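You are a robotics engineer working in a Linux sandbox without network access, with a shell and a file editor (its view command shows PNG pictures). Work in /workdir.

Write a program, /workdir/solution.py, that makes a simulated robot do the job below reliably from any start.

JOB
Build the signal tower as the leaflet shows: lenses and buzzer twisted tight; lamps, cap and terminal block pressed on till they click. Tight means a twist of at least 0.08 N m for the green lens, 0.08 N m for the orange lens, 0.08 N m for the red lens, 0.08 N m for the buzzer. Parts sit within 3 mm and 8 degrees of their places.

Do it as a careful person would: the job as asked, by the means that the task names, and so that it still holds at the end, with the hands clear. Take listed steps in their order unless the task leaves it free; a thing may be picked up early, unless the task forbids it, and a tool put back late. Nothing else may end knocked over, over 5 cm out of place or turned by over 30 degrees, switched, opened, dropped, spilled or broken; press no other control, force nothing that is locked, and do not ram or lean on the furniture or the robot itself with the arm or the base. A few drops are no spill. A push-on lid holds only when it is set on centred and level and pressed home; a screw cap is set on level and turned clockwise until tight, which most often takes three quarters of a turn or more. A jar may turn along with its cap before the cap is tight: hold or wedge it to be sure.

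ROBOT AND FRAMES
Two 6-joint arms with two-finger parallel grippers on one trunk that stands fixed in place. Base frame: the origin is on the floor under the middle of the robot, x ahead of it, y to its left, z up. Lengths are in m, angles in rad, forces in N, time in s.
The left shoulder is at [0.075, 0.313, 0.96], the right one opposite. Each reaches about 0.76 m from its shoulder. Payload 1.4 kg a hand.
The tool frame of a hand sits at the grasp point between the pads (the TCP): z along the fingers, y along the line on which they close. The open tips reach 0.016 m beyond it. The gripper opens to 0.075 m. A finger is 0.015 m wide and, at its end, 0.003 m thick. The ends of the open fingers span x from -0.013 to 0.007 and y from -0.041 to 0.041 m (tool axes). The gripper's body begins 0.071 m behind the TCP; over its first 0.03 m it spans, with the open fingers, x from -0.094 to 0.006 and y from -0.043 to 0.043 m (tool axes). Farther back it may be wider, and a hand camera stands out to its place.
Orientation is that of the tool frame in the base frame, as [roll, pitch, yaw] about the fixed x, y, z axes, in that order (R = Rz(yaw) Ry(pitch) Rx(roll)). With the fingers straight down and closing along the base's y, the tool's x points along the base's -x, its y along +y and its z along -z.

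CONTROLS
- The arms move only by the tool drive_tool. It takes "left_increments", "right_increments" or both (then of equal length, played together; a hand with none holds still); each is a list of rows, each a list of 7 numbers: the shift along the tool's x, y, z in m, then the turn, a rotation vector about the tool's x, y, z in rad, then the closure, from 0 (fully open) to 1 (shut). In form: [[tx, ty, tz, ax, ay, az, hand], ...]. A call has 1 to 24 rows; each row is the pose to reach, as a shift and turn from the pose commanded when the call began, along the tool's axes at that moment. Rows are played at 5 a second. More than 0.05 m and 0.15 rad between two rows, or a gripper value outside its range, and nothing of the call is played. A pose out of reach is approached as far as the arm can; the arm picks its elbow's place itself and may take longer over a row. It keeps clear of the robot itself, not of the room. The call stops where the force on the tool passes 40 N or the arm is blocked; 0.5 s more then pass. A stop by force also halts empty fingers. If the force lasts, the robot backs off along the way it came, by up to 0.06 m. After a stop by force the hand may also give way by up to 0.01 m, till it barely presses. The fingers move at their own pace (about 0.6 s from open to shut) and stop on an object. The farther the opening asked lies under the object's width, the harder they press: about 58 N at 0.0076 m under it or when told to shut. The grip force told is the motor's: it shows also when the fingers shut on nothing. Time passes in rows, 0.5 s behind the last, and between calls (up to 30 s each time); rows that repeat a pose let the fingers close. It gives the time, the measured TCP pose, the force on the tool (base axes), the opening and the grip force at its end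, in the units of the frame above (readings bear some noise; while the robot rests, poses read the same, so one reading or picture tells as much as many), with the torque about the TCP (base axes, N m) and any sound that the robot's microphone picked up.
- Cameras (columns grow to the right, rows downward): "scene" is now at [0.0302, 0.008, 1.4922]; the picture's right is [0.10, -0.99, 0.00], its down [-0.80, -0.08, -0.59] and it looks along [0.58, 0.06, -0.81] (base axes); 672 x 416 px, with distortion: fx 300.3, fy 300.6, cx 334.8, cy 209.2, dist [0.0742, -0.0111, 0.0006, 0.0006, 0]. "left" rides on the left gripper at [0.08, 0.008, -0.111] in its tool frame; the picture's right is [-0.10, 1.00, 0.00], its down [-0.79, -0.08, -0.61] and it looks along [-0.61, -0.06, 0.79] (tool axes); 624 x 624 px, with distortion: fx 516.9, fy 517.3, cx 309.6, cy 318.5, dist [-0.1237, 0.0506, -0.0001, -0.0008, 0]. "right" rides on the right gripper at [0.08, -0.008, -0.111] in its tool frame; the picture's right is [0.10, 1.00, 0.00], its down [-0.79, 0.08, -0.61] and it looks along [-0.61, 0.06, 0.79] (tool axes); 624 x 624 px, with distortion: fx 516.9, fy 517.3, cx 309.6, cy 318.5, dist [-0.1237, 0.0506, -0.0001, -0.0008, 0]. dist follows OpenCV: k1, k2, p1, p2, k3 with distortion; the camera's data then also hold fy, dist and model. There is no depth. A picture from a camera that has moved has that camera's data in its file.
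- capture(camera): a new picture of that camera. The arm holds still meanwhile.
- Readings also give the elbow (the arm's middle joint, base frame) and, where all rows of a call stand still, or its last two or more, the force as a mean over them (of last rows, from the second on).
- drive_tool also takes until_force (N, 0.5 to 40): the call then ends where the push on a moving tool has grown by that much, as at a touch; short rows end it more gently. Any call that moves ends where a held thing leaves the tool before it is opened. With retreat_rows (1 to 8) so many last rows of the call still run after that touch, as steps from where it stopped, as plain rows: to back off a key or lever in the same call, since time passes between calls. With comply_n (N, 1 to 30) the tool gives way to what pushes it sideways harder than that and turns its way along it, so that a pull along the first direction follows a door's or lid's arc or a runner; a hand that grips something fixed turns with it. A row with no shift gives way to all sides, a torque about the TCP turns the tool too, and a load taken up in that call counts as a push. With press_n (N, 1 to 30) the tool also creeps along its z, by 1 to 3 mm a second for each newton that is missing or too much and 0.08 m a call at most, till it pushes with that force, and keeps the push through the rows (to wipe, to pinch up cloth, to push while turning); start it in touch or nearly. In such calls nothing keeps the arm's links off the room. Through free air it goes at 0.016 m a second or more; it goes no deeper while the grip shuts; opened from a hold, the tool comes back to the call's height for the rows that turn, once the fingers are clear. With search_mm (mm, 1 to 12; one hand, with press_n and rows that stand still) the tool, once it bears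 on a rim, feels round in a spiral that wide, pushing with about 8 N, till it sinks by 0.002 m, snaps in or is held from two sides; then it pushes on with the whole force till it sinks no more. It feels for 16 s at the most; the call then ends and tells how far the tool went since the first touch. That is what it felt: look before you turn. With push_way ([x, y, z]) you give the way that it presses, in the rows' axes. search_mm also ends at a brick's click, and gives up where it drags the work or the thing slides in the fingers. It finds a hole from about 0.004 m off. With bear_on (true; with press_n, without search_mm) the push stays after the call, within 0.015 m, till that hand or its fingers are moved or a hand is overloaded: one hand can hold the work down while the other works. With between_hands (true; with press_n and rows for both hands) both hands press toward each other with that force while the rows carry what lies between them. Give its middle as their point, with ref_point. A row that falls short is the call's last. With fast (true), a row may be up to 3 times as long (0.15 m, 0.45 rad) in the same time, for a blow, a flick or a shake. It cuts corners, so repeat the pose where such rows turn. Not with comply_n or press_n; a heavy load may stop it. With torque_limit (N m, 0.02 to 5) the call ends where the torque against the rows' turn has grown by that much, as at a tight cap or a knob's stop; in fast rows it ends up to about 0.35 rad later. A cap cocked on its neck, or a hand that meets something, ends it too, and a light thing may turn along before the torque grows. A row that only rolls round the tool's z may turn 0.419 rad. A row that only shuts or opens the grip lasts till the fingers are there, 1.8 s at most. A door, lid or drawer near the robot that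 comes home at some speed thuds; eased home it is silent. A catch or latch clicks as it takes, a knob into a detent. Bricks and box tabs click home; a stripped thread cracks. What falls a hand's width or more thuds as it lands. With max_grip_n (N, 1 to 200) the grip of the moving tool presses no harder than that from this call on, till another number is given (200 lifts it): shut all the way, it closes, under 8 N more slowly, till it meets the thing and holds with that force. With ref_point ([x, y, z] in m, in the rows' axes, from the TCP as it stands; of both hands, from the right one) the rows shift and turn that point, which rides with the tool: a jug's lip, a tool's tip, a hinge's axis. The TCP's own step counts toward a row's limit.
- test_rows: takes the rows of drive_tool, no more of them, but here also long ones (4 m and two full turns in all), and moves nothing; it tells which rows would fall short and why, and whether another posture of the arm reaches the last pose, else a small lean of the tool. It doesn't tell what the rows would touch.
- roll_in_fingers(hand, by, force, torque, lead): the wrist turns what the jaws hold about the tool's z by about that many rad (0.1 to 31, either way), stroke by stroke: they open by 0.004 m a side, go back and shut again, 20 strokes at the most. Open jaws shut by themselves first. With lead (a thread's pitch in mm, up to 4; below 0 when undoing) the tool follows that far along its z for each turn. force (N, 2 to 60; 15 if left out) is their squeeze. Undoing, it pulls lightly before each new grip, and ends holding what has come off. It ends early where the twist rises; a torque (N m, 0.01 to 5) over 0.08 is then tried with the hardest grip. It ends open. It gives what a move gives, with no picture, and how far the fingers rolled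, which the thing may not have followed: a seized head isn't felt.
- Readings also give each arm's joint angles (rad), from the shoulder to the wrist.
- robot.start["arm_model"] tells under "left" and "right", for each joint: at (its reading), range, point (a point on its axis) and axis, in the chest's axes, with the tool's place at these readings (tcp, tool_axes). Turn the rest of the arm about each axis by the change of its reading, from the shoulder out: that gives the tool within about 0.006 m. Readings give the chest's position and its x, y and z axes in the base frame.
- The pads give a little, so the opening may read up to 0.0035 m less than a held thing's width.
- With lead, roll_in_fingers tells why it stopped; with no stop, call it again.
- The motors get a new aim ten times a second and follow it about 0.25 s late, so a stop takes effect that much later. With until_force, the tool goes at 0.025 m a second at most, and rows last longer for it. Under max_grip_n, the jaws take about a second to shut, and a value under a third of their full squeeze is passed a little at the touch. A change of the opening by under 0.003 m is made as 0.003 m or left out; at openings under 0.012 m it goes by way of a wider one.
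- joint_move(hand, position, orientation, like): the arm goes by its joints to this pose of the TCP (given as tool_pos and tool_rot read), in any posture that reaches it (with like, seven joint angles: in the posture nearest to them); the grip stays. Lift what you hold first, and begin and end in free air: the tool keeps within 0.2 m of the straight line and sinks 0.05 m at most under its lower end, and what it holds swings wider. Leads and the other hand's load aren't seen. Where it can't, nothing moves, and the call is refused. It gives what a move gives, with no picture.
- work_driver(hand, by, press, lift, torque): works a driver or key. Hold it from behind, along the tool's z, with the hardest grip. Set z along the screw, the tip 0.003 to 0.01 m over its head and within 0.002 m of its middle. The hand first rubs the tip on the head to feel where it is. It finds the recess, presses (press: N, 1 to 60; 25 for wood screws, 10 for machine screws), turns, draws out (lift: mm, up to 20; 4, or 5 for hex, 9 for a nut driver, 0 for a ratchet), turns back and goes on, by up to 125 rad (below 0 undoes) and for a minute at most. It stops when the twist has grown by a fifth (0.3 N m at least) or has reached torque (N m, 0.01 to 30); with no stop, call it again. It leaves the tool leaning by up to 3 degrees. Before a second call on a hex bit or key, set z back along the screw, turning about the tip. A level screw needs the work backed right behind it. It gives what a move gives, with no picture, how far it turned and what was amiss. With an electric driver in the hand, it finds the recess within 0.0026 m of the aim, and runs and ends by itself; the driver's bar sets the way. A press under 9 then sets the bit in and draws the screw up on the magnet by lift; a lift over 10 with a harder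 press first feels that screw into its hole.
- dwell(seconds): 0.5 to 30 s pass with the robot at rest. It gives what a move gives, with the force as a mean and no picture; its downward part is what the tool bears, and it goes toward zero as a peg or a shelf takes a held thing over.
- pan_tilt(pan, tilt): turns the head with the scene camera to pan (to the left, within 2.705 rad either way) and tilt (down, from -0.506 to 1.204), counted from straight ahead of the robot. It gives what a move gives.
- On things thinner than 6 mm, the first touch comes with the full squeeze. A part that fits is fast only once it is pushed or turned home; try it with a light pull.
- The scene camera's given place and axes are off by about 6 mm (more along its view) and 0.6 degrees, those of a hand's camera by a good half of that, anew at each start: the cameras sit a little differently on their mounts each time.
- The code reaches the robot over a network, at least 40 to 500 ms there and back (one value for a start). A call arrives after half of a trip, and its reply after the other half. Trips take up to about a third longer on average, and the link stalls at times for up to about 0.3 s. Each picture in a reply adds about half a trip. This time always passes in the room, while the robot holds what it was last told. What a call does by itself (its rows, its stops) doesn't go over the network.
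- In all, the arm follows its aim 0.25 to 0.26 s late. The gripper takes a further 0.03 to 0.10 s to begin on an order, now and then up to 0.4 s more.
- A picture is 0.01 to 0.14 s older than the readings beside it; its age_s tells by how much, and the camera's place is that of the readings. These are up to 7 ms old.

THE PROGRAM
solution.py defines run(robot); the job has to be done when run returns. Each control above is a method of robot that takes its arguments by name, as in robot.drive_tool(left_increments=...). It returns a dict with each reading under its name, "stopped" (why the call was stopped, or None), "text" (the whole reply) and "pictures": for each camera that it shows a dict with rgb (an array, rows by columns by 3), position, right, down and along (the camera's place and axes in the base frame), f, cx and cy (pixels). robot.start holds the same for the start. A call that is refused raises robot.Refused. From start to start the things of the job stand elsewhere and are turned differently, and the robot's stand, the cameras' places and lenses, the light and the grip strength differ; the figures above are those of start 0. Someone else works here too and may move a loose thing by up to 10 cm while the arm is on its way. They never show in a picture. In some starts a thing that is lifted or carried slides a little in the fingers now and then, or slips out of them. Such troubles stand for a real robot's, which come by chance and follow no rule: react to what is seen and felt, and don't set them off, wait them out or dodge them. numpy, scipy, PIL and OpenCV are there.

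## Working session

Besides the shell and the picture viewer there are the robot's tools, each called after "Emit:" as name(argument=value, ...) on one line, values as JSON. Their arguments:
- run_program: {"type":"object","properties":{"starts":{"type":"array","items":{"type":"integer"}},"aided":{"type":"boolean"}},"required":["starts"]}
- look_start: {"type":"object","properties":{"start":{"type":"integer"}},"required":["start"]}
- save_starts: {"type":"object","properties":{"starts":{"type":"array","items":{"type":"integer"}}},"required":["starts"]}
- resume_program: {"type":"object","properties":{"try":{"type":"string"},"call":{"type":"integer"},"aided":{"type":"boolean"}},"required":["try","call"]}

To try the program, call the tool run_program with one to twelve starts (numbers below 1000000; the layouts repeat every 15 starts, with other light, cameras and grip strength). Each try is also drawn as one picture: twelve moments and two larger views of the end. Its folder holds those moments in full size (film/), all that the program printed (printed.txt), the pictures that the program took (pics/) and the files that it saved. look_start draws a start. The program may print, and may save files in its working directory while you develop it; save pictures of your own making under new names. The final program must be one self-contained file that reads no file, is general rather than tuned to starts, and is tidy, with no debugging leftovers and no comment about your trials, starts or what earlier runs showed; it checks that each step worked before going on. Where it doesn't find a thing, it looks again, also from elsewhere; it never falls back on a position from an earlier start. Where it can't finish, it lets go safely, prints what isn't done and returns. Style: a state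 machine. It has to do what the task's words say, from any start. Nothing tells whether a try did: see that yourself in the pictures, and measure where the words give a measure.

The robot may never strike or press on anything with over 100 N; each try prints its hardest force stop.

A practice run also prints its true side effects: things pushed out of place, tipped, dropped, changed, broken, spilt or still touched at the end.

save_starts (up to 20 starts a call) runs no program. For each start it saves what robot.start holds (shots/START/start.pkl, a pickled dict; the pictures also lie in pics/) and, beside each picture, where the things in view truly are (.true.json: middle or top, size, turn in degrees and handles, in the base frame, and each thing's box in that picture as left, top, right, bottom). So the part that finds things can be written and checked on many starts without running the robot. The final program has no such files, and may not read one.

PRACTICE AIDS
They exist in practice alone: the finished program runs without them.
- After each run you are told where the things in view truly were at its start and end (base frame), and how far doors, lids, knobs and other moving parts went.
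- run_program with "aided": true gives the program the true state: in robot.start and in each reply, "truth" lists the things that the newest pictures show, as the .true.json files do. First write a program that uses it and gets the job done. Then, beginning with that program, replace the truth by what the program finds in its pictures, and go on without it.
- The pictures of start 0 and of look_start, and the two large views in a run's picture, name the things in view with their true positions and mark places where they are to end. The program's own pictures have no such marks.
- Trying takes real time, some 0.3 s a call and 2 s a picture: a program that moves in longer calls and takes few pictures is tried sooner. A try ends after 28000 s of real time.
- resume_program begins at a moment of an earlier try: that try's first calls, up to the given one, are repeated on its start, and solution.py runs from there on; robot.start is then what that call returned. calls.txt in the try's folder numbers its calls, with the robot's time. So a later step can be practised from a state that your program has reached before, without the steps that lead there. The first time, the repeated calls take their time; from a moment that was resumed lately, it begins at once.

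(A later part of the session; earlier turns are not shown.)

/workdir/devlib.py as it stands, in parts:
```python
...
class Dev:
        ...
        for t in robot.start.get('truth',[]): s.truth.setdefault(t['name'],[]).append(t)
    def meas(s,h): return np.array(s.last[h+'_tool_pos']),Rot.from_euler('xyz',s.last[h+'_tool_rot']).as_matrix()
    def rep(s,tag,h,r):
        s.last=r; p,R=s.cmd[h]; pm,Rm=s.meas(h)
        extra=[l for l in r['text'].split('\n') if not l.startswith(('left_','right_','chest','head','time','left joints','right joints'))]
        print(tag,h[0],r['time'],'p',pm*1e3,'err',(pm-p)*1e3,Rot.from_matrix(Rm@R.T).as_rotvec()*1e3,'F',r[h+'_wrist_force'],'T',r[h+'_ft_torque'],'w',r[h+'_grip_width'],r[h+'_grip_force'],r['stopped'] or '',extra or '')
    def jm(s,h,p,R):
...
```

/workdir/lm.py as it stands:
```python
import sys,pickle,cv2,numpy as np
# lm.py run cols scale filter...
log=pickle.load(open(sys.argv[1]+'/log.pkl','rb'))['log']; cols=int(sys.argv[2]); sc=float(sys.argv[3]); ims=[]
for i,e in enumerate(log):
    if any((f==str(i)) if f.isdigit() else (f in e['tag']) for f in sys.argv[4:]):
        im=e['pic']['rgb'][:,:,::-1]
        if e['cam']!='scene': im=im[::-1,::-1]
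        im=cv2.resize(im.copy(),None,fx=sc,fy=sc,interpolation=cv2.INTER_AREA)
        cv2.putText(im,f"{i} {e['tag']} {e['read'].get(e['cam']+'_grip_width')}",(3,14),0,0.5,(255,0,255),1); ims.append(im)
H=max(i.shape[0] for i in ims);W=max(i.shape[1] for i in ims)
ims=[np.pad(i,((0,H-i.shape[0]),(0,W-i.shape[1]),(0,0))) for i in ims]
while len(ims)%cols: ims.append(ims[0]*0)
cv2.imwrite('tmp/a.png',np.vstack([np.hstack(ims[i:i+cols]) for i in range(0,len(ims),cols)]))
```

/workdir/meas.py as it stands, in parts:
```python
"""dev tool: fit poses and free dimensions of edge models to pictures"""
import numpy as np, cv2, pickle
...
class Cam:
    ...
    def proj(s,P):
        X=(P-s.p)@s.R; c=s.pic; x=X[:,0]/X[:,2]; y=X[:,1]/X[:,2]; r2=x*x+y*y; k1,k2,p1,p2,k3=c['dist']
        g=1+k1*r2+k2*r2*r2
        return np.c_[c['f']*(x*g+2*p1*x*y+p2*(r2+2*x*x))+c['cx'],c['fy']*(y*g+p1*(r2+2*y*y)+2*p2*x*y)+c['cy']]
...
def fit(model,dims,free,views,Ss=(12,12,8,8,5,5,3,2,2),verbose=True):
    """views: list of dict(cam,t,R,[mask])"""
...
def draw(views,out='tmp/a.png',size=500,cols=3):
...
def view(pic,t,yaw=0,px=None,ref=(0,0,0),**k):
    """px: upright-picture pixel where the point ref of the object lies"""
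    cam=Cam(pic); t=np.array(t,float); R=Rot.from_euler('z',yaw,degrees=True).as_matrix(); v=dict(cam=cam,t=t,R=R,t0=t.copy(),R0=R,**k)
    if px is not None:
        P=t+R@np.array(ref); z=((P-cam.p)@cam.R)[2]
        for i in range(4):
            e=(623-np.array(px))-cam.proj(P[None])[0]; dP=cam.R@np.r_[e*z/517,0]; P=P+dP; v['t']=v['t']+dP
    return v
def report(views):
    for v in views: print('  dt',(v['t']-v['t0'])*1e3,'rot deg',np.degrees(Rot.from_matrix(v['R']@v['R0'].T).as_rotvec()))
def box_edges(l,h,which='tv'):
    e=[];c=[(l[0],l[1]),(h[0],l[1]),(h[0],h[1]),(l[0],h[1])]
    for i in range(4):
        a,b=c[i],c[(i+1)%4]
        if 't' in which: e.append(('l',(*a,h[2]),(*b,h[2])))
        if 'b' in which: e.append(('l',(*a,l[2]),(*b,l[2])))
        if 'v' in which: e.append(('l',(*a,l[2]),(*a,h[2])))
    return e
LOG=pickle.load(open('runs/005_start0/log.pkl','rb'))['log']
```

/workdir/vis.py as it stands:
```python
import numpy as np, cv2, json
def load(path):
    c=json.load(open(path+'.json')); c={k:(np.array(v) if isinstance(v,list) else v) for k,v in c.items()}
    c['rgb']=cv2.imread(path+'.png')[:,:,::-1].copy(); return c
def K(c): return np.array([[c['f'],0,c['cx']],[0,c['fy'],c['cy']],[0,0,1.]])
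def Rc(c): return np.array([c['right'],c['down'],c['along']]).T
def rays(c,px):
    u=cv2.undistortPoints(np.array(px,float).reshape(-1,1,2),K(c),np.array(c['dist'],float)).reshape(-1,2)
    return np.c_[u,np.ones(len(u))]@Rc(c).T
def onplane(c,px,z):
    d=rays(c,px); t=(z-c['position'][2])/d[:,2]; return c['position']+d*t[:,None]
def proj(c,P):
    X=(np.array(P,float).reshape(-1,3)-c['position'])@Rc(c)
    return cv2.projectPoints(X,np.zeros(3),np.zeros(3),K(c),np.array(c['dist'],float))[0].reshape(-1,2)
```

View /workdir/tmp/a.png

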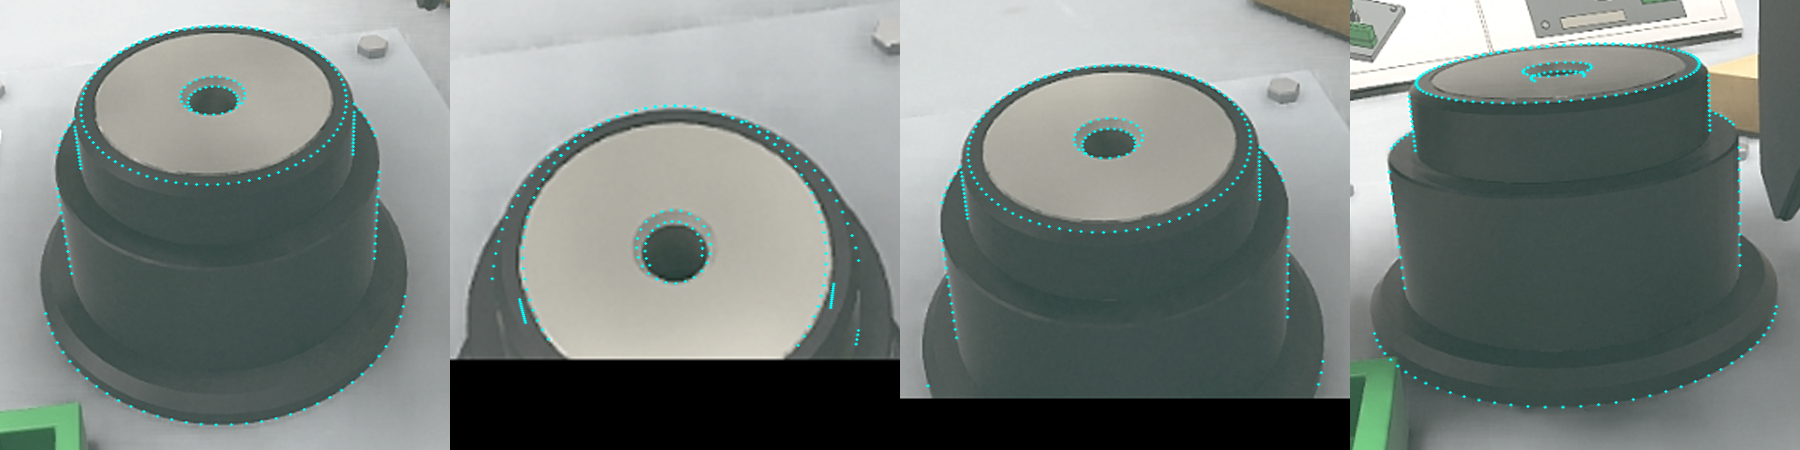

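```bash
cd /workdir; cat > m1.py <<'EOF'
from meas import *
from vis import onplane
def foot(d):
    e=[('c',d['neck']-d['ch'],0,(130,180)),('w',d['neck'],-d['nh'],-0.001),('c',0.028,-d['nh'],(90,180)),('w',0.028,-d['fl'],-d['nh']),('c',d['fr'],-d['fb'],(0,75))]
    if d['all']: e+=[('c',d['disc'],0),('c',d['cs'],0,(0,180),24),('c',d['hole'],-d['csd'],(60,180),24)]
    return dict(edges=e,solids=[(0.005,d['neck'],-d['nh'],-0.001),(0,0.028,-d['fl'],-d['nh']),(0,d['fr'],-d['fb'],-d['fl'])])
D=dict(disc=0.0197,cs=0.0054,hole=0.0042,csd=0.0012,neck=0.0235,ch=0.0013,nh=0.0113,fl=0.035,fr=0.034,fb=0.039,all=0)
t=[0.528,0.088,0.791]
V=[view(load('runs/003_start0/pics/014_left'),t,159,px=(335,411)),view(load('runs/004_start0/pics/038_left'),t,159,px=(334,483)),view(load('runs/004_start0/pics/040_left'),t,159,px=(319,267)),view(load('runs/004_start0/pics/043_left'),t,159,px=(319,262))]
D=fit(foot,D,[],V,Ss=(20,16,12,12,8,8,5,5,3),verbose=False); D['all']=1;D=fit(foot,D,['disc','neck','ch','nh','fr','fb','cs','hole','csd'],V,Ss=(3,3,2,2)); report(V)
def back(v,px,z):
    c=v['cam']; from vis import rays
    d=rays(c.pic,623-np.array(px,float))@v['R']; e=v['R'].T@(c.p-v['t']); return (e+d*((z-e[2])/d[:,2])[:,None])*1e3
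for z in(-0.029,-0.030,-0.031):
  print(z,back(V[2],[(139,450),(221,447),(208,587),(93,585),(157,459),(201,457),(184,566),(125,565)],z)[:,:2].round(1).tolist(), back(V[0],[(194,597),(257,591)],z)[:,:2].round(1).tolist())
print('bolts',back(V[0],[(204,408),(428,382)],-0.036),'label',back(V[0],[(186,434),(211,432),(197,560),(164,562)],-0.039))
pickle.dump([(v['t'],v['R']) for v in V],open('tmp/footposes.pkl','wb'))
EOF
python3 m1.py; python3 lm.py runs/005_start0 4 0.7 above open
```

```text
{'disc': 19.66, 'neck': 23.46, 'ch': 1.54, 'nh': 11.32, 'fr': 33.83, 'fb': 38.8, 'cs': 5.41, 'hole': 4.24, 'csd': 1.19}
 edge med|r| [(0, 0.15), (1, 0.23), (2, 0.42), (3, 0.2), (4, 0.13), (5, 0.36), (6, 0.17), (7, 0.19)]
  dt [-2.6  -3.01  1.52] rot deg [-1.26 -0.03  0.  ]
  dt [-29.24  13.76  10.8 ] rot deg [-19.29 -24.     1.35]
  dt [-1.8  -1.72  0.68] rot deg [-0.79  0.21 -0.  ]
  dt [-2.   -1.76  0.75] rot deg [-0.73  0.15 -0.  ]
-0.029 [[30.7, -43.9], [32.9, -26.6], [70.9, -26.3], [68.1, -42.9], [35.0, -39.4], [36.0, -30.4], [66.2, -30.1], [64.7, -39.1]] [[32.3, -42.6], [32.9, -26.5]]
-0.03 [[28.8, -44.5], [31.2, -26.8], [69.8, -26.5], [67.0, -43.4], [33.3, -39.8], [34.3, -30.7], [65.1, -30.4], [63.5, -39.5]] [[31.6, -42.8], [32.2, -26.6]]
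-0.031 [[27.0, -45.0], [29.4, -27.0], [68.8, -26.7], [65.9, -43.9], [31.6, -40.3], [32.6, -31.0], [64.0, -30.7], [62.4, -40.0]] [[30.8, -43.1], [31.4, -26.7]]
bolts [[-62.25 -47.4  -36.  ]
 [-61.03  48.64 -36.  ]] label [[-49.84 -54.28 -39.  ]
 [-49.28 -44.18 -39.  ]
 [ 12.32 -45.07 -39.  ]
 [ 11.64 -55.   -39.  ]]
```

View /workdir/tmp/a.png

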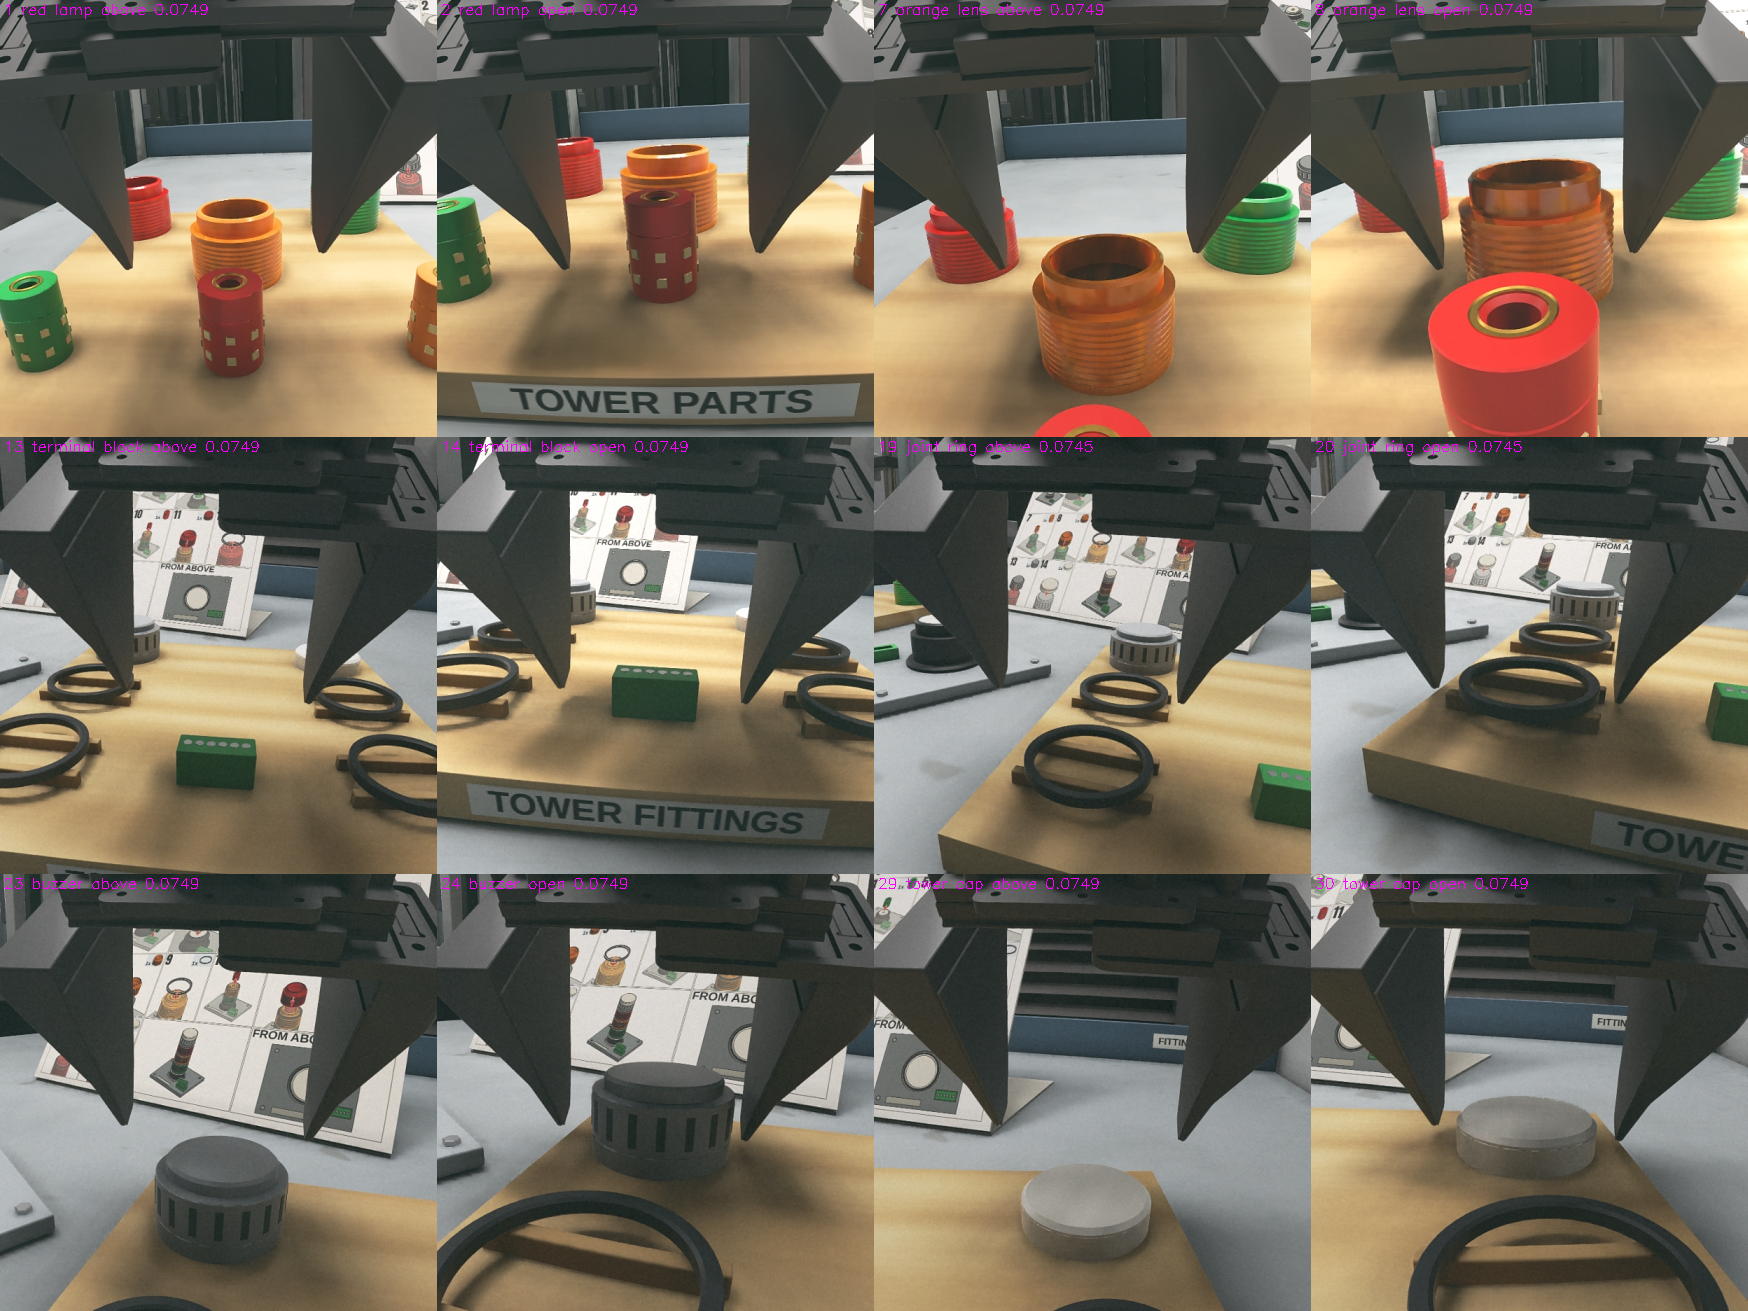

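```bash
cd /workdir; cat > m2.py <<'EOF'
from meas import *
A=[]
P=lambda i:LOG[i]['pic']; R3=lambda n:load('runs/003_start0/pics/'+n)
def px(x,y): return ((x%437)/0.7,(y%437)/0.7)
S1=(8,6,6,4,4,3); S2=(3,3,2,2,2)
def go(name,model,D,free,V,S1=S1):
    print(name); D=fit(model,D,[],V,Ss=S1,verbose=False); D=fit(model,D,free,V,Ss=S2); report(V); A.extend(V[:2])
def lens(d): return dict(edges=[('c',d['ri'],0),('c',d['neck']-d['ch'],0,(125,180)),('w',d['neck'],-d['nh'],-0.0015),('c',0.028,-d['nh'],(85,180)),('w',0.028,-0.043,-d['nh']),('c',d['rb'],-0.043,(0,80)),('c',d['neck'],-d['nh2'],(0,70))],
   solids=[(d['ri'],d['neck'],-d['nh'],-0.001),(0.02,0.028,-0.043,-d['nh'])])
t=[0.563,0.409,0.803]
go('lens',lens,dict(ri=0.0195,neck=0.0235,ch=0.0013,nh=0.0113,nh2=0.011,rb=0.0278),['ri','neck','ch','nh','rb','nh2'],[view(P(7),t,px=px(1102,261)),view(R3('017_left'),t,px=(308,403)),view(R3('020_left'),t,px=(291,256))])
def lamp(d): return dict(edges=[('c',d['r'],0),('w',d['r'],-0.01,0),('w',d['r2'],-0.037,-0.03),('c',d['r2'],-0.037,(0,80)),('c',d['g1'],0,(0,180),40),('c',d['g0'],0,(0,180),40),('c',0.0042,-0.0012,(60,180),24)],solids=[(0.005,0.0125,-0.037,0)])
t=[0.483,0.4,0.797]
go('lamp',lamp,dict(r=0.0127,r2=0.0126,g1=0.007,g0=0.0054),['r','r2','g1','g0'],[view(P(1),t,px=px(229,282)),view(R3('020_left'),t,px=(329,384)),view(R3('017_left'),t,px=(343,549)),view(P(8),t,px=px(1514,311))])
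def ring(d): return dict(edges=[('c',0.028-d['ch'],0,(120,180)),('c',d['ri'],0,(0,60)),('c',d['ri'],-d['h'],(120,180)),('c',0.028-d['ch'],-d['h'],(0,60)),('w',0.028,-d['h'],0)],solids=[(d['ri'],0.028,-d['h'],0)])
go('ring',ring,dict(ch=0.0002,ri=0.0242,h=0.005),['ri','h','ch'],[view(P(19),[0.44,-0.107,0.772],px=px(1089,762)),view(R3('034_right'),[0.517,-0.088,0.772],px=(318,448)),view(P(20),[0.44,-0.107,0.772],px=px(1529,684)),view(R3('030_right'),[0.517,-0.088,0.772],px=(124,476))])
def buz(d): return dict(edges=[('c',d['neck']-d['ch'],0),('c',d['neck'],-d['ch'],(0,80)),('w',d['neck'],-d['nh'],-0.0015),('c',0.028,-d['nh'],(0,180)),('w',0.028,-0.032,-d['nh']),('c',d['rb'],-0.032,(0,80))],solids=[(0,d['neck'],-d['nh'],-0.001),(0,0.028,-0.032,-d['nh'])])
t=[0.6,-0.067,0.792]
go('buzzer',buz,dict(neck=0.0235,ch=0.0013,nh=0.0062,rb=0.0278),['neck','ch','nh','rb'],[view(R3('036_right'),t,px=(314,451)),view(P(23),t,px=px(219,1161)),view(P(24),t,px=px(664,1075))])
def cap(d): return dict(edges=[('c',0.028-d['ch'],0),('c',0.028,-d['cz'],(0,80)),('w',0.028,-0.014,-0.002),('c',d['rb'],-0.014,(0,80))],solids=[(0,0.028,-0.014,-d['cz'])])
t=[0.643,-0.238,0.774]
go('cap',cap,dict(ch=0.0015,cz=0.0015,rb=0.0278),['ch','cz','rb'],[view(R3('038_right'),t,px=(273,479)),view(P(29),t,px=px(1086,1193)),view(P(30),t,px=px(1526,1117))])
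def blk(d):
    b=[((-d['a'],-d['b'],-d['h']),(d['a'],d['b'],0))]
    if d['t']: b.append(((-d['ta'],-d['tb'],-0.026),(d['ta'],d['tb'],-d['h'])))
    return dict(edges=sum([box_edges(*x,'tbv') for x in b],[]),boxes=b)
t=[0.461,-0.192,0.778]
V=[view(P(13),t,-76,px=px(217,745)),view(R3('032_right'),t,-76,px=(312,412)),view(P(14),t,-76,px=px(656,672))]
go('block',blk,dict(a=0.017,b=0.007,h=0.018,t=0),['b','h'],V)
def head(d):
    o=((d['x']-d['a'],d['y']-d['b'],-0.039),(d['x']+d['a'],d['y']+d['b'],d['z'])); i=((d['x']-d['ia'],d['y']-d['ib'],-0.039),(d['x']+d['ia'],d['y']+d['ib'],d['z']))
    e=[('c',0.022,0,(130,180)),('w',0.0235,-0.011,-0.001),('c',0.028,-0.0113,(90,180)),('w',0.028,-0.035,-0.011),('c',0.0339,-0.0388,(0,75)),('c',0.0197,0)]
    return dict(edges=e+box_edges(*o,'tv')+box_edges(*i,'t'),solids=[(0.005,0.0235,-0.011,-0.001),(0,0.028,-0.035,-0.011),(0,0.034,-0.039,-0.035)],boxes=[o])
po=pickle.load(open('tmp/footposes.pkl','rb')); V=[]
for n,k in(('004_start0/pics/040_left',2),('004_start0/pics/043_left',3),('003_start0/pics/014_left',0)):
    v=view(load('runs/'+n),[0.528,0.088,0.791],159); v['t'],v['R']=po[k]; V.append(v)
D=fit(head,dict(x=0.0505,y=-0.035,a=0.018,b=0.0083,ia=0.0147,ib=0.0045,z=-0.029),['x','a','b','ia','ib','z'],V,Ss=(8,6,5,4,3,2,2)); report(V); A+=V[:2]
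draw(A,size=380,cols=5)
EOF
python3 m2.py
```

```text
lens
{'ri': 20.02, 'neck': 23.66, 'ch': 0.85, 'nh': 10.68, 'rb': 28.04, 'nh2': 10.79}
 edge med|r| [(0, 0.11), (1, 0.12), (2, 0.21), (3, 0.09), (4, 0.27), (5, 0.13), (6, 0.1)]
  dt [-0.94 -1.59 -0.01] rot deg [-0.18 -0.14  0.  ]
  dt [-0.45 -6.01  0.21] rot deg [-0.55 -0.26  0.  ]
  dt [-0.96 -4.46  0.23] rot deg [-0.54 -0.28 -0.  ]
lamp
{'r': 12.97, 'r2': 12.81, 'g1': 6.72, 'g0': 5.5}
 edge med|r| [(0, 0.25), (1, 0.17), (2, 0.23), (3, 0.14), (4, 0.31), (5, 0.51), (6, 0.14)]
  dt [ 0.03 -2.05 -0.39] rot deg [-0.44  0.55  0.  ]
  dt [-0.67 -2.24 -0.04] rot deg [-0.65  0.53  0.01]
  dt [-0.61 -3.7   0.39] rot deg [-0.4   0.55  0.  ]
  dt [-0.63  0.62 -0.21] rot deg [-0.17 -0.53  0.  ]
ring
{'ri': 24.14, 'h': 4.22, 'ch': 0.08}
 edge med|r| [(0, 0.17), (1, 0.38), (2, 0.13), (3, 0.45), (4, 0.11)]
  dt [ 0.47  0.18 -2.39] rot deg [ 1.79 -0.17 -0.07]
  dt [ 1.37 -2.49 -2.2 ] rot deg [ 2.31 -0.46 -0.09]
  dt [-2.43 -1.1  -1.68] rot deg [ 0.08  0.63 -0.  ]
  dt [-0.4   2.   -5.16] rot deg [ 0.2   0.67 -0.  ]
buzzer
{'neck': 23.55, 'ch': 1.37, 'nh': 6.38, 'rb': 27.72}
 edge med|r| [(0, 0.49), (1, 0.55), (2, 0.54), (3, 0.47), (4, 0.44), (5, 0.61)]
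  dt [ 5.02 -0.3  -3.55] rot deg [ 0.32 -2.47 -0.01]
  dt [-1.32 -0.55 -0.04] rot deg [-0.91 -1.42  0.01]
  dt [-0.16 -0.99 -2.02] rot deg [ 0.12 -1.35  0.  ]
cap
{'ch': 0.43, 'cz': 1.08, 'rb': 27.76}
 edge med|r| [(0, 0.32), (1, 0.31), (2, 0.17), (3, 1.03)]
  dt [ 3.33  4.34 -3.76] rot deg [-0.5  -0.44 -0.  ]
  dt [ 4.63  1.05 -4.32] rot deg [-0.24 -1.1  -0.  ]
  dt [ 5.15  1.58 -4.03] rot deg [-0.6  -1.71  0.  ]
block
{'b': 6.86, 'h': 17.7}
 edge med|r| [(0, 0.12), (1, 0.14), (2, 0.1), (3, 0.12), (4, 0.54), (5, 0.11), (6, 0.15), (8, 0.83), (9, 0.11), (10, 0.42), (11, 0.28)]
  dt [ 6.68  1.14 -5.44] rot deg [-0.65  0.83  1.66]
  dt [ 5.15  0.2  -7.04] rot deg [-1.66  0.58  0.08]
  dt [ 6.84  1.9  -5.29] rot deg [-0.68  0.61  1.75]
{'x': 50.38, 'a': 18.19, 'b': 8.04, 'ia': 14.57, 'ib': 4.5, 'z': -29.21}
 edge med|r| [(0, 0.12), (1, 0.24), (2, 0.36), (3, 0.22), (4, 0.15), (5, 0.34), (6, 0.41), (7, 1.34), (8, 0.13), (9, 0.07), (10, 0.37), (11, 0.12), (12, 0.26), (13, 0.99), (14, 0.26), (15, 0.23), (16, 0.36), (17, 0.18)]
  dt [-1.69 -1.77  0.66] rot deg [-0.81  0.22 -0.  ]
  dt [-1.84 -1.86  0.72] rot deg [-0.74  0.18 -0.05]
  dt [-2.56 -2.99  1.35] rot deg [-1.52 -0.28  0.43]
```

View /workdir/tmp/a.png

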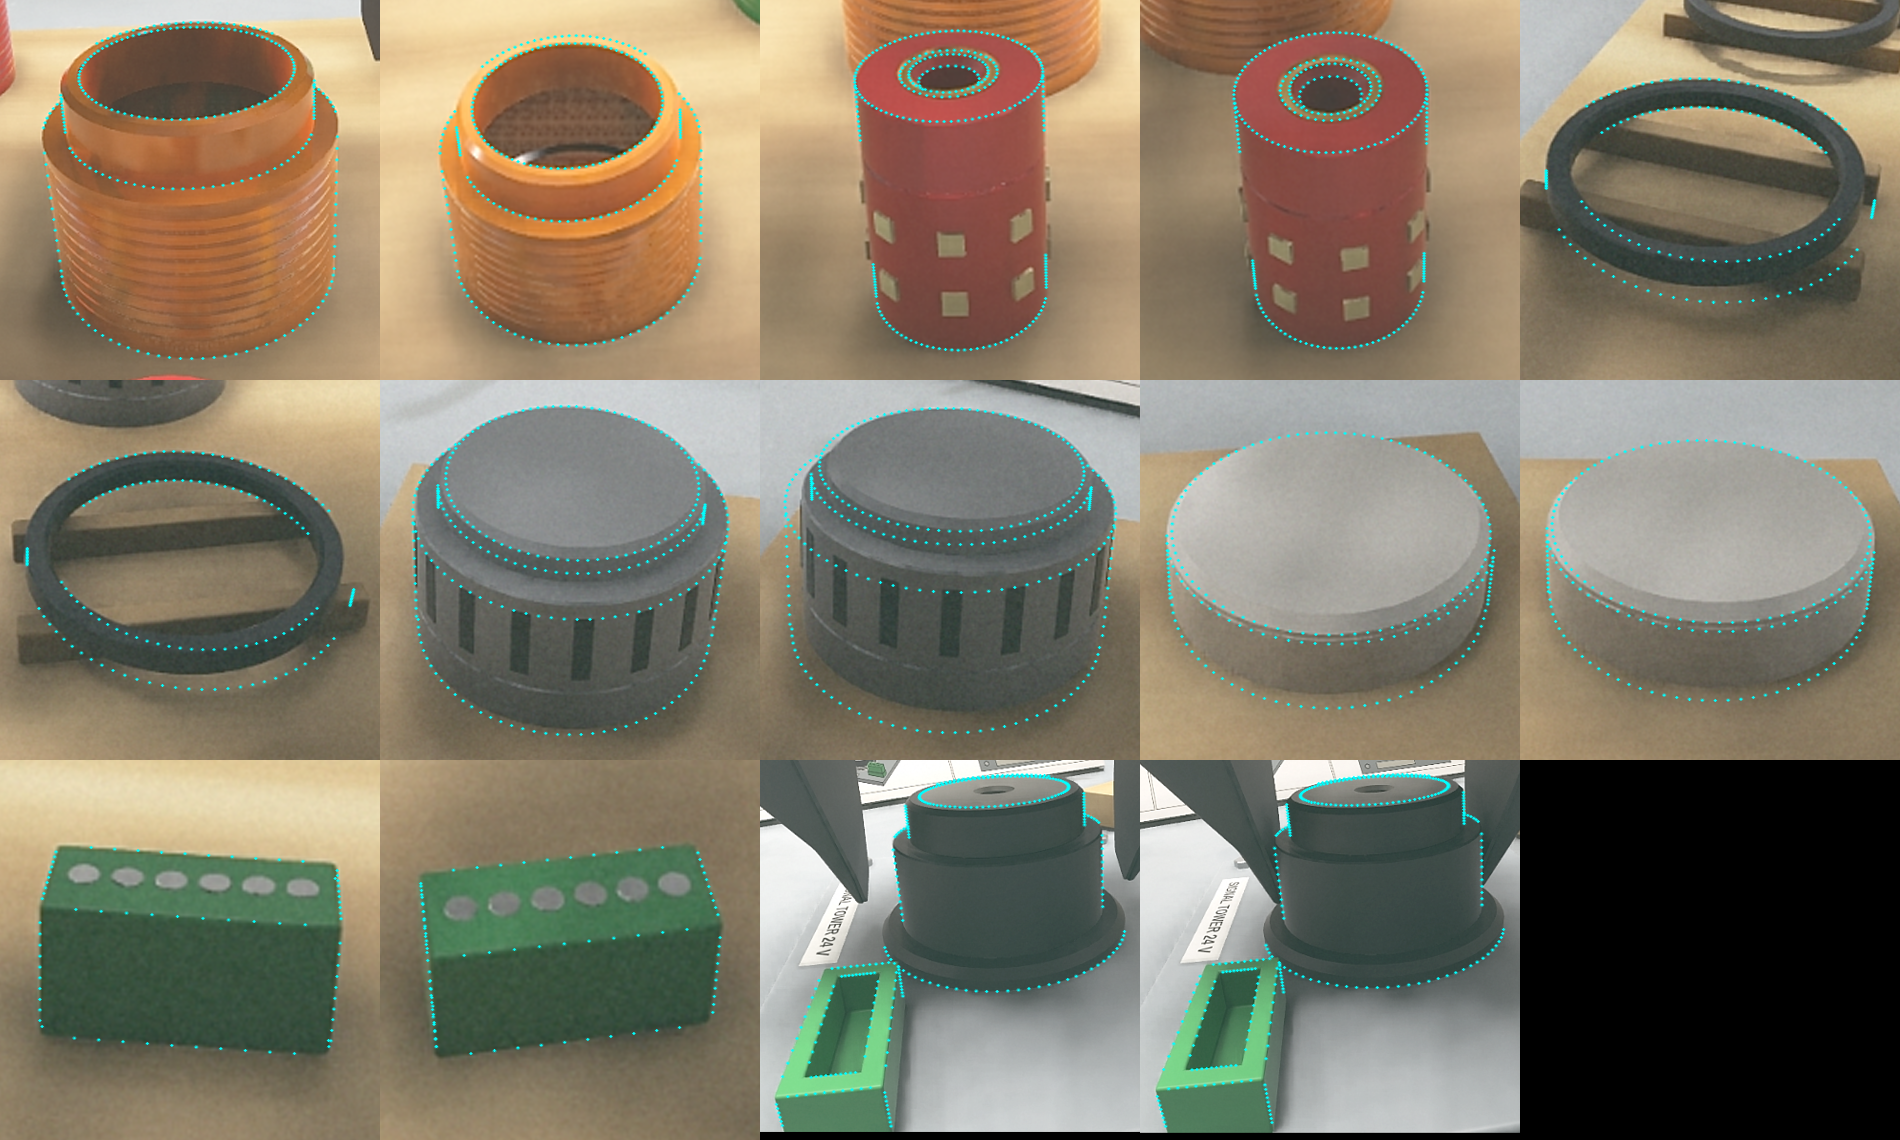

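```bash
cd /workdir; python3 - <<'EOF'
from meas import *
import pickle
ims=[]
def tool(read,h): return np.array(read[h+'_tool_pos']),Rot.from_euler('xyz',read[h+'_tool_rot']).as_matrix()
for i in (7,12,29):
    e=LOG[i]; h=e['cam']; p,R=tool(e['read'],h); c=Cam(e['pic']); w=e['read'][h+'_grip_width']
    print(h,R.T@(c.p-p)*1e3, w)
    im=(255*(e['pic']['rgb'][::-1,::-1,::-1]/255.)**0.6).astype('u1'); 
    for sg in(1,-1):
        P=np.array([[0.007,sg*w/2,0.016],[0.007,sg*(w/2+0.003),0.016],[-0.013,sg*w/2,0.016],[0.007,sg*w/2,0],[0.007,sg*w/2,-0.03],[0,sg*w/2,0]])
        uv=623-c.proj(P@R.T+p); x0,y0=int(uv[0,0])-60,int(uv[0,1])-120
        cr=cv2.resize(im[y0:y0+140,x0:x0+120],None,fx=4,fy=4,interpolation=cv2.INTER_CUBIC)
        for q in uv: cv2.circle(cr,(int((q[0]-x0+.5)*4),int((q[1]-y0+.5)*4)),3,(255,255,0),-1)
        cv2.putText(cr,f'{x0},{y0}',(3,14),0,0.5,(255,0,255),1)
        ims.append(cr)
cv2.imwrite('tmp/a.png',np.vstack([np.hstack(ims[:3]),np.hstack(ims[3:])]))
for i in range(15):
    s=pickle.load(open(f'shots/{i}/start.pkl','rb')); o=[]
    for h in('left','right'):
        p,R=tool(s,h); c=Cam(s['pictures'][h]); o+=[R.T@(c.p-p)*1e3,R.T@c.R[:,2],s['pictures'][h]['f'],s[h+'_grip_width']]
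    if i%3==0: print(i,*o,s['pictures']['scene']['f'])
EOF
```

```text
left [  80.4     8.09 -110.8 ] 0.0749
left [  81.01    7.69 -111.25] 0.0547
right [  80.83   -7.42 -111.7 ] 0.0749
0 [  80.09    7.81 -110.72] [-0.61 -0.06  0.79] 516.9 0.0749 [  80.86   -8.01 -110.87] [-0.61  0.06  0.79] 516.9 0.0749 300.3
3 [  80.21    7.87 -110.77] [-0.61 -0.06  0.79] 516.9 0.075 [  80.84   -7.85 -110.99] [-0.61  0.06  0.79] 516.9 0.075 327.5
6 [  80.23    7.86 -109.79] [-0.61 -0.06  0.79] 516.9 0.0751 [  80.32   -7.47 -111.13] [-0.61  0.06  0.79] 516.9 0.0751 242.4
9 [  80.21    8.16 -110.64] [-0.61 -0.06  0.79] 516.9 0.0751 [  79.97   -8.23 -111.21] [-0.61  0.06  0.79] 516.9 0.0751 240.8
12 [  80.62    8.36 -110.63] [-0.61 -0.06  0.79] 516.9 0.075 [  79.91   -8.39 -111.15] [-0.61  0.06  0.79] 516.9 0.075 293.4
```

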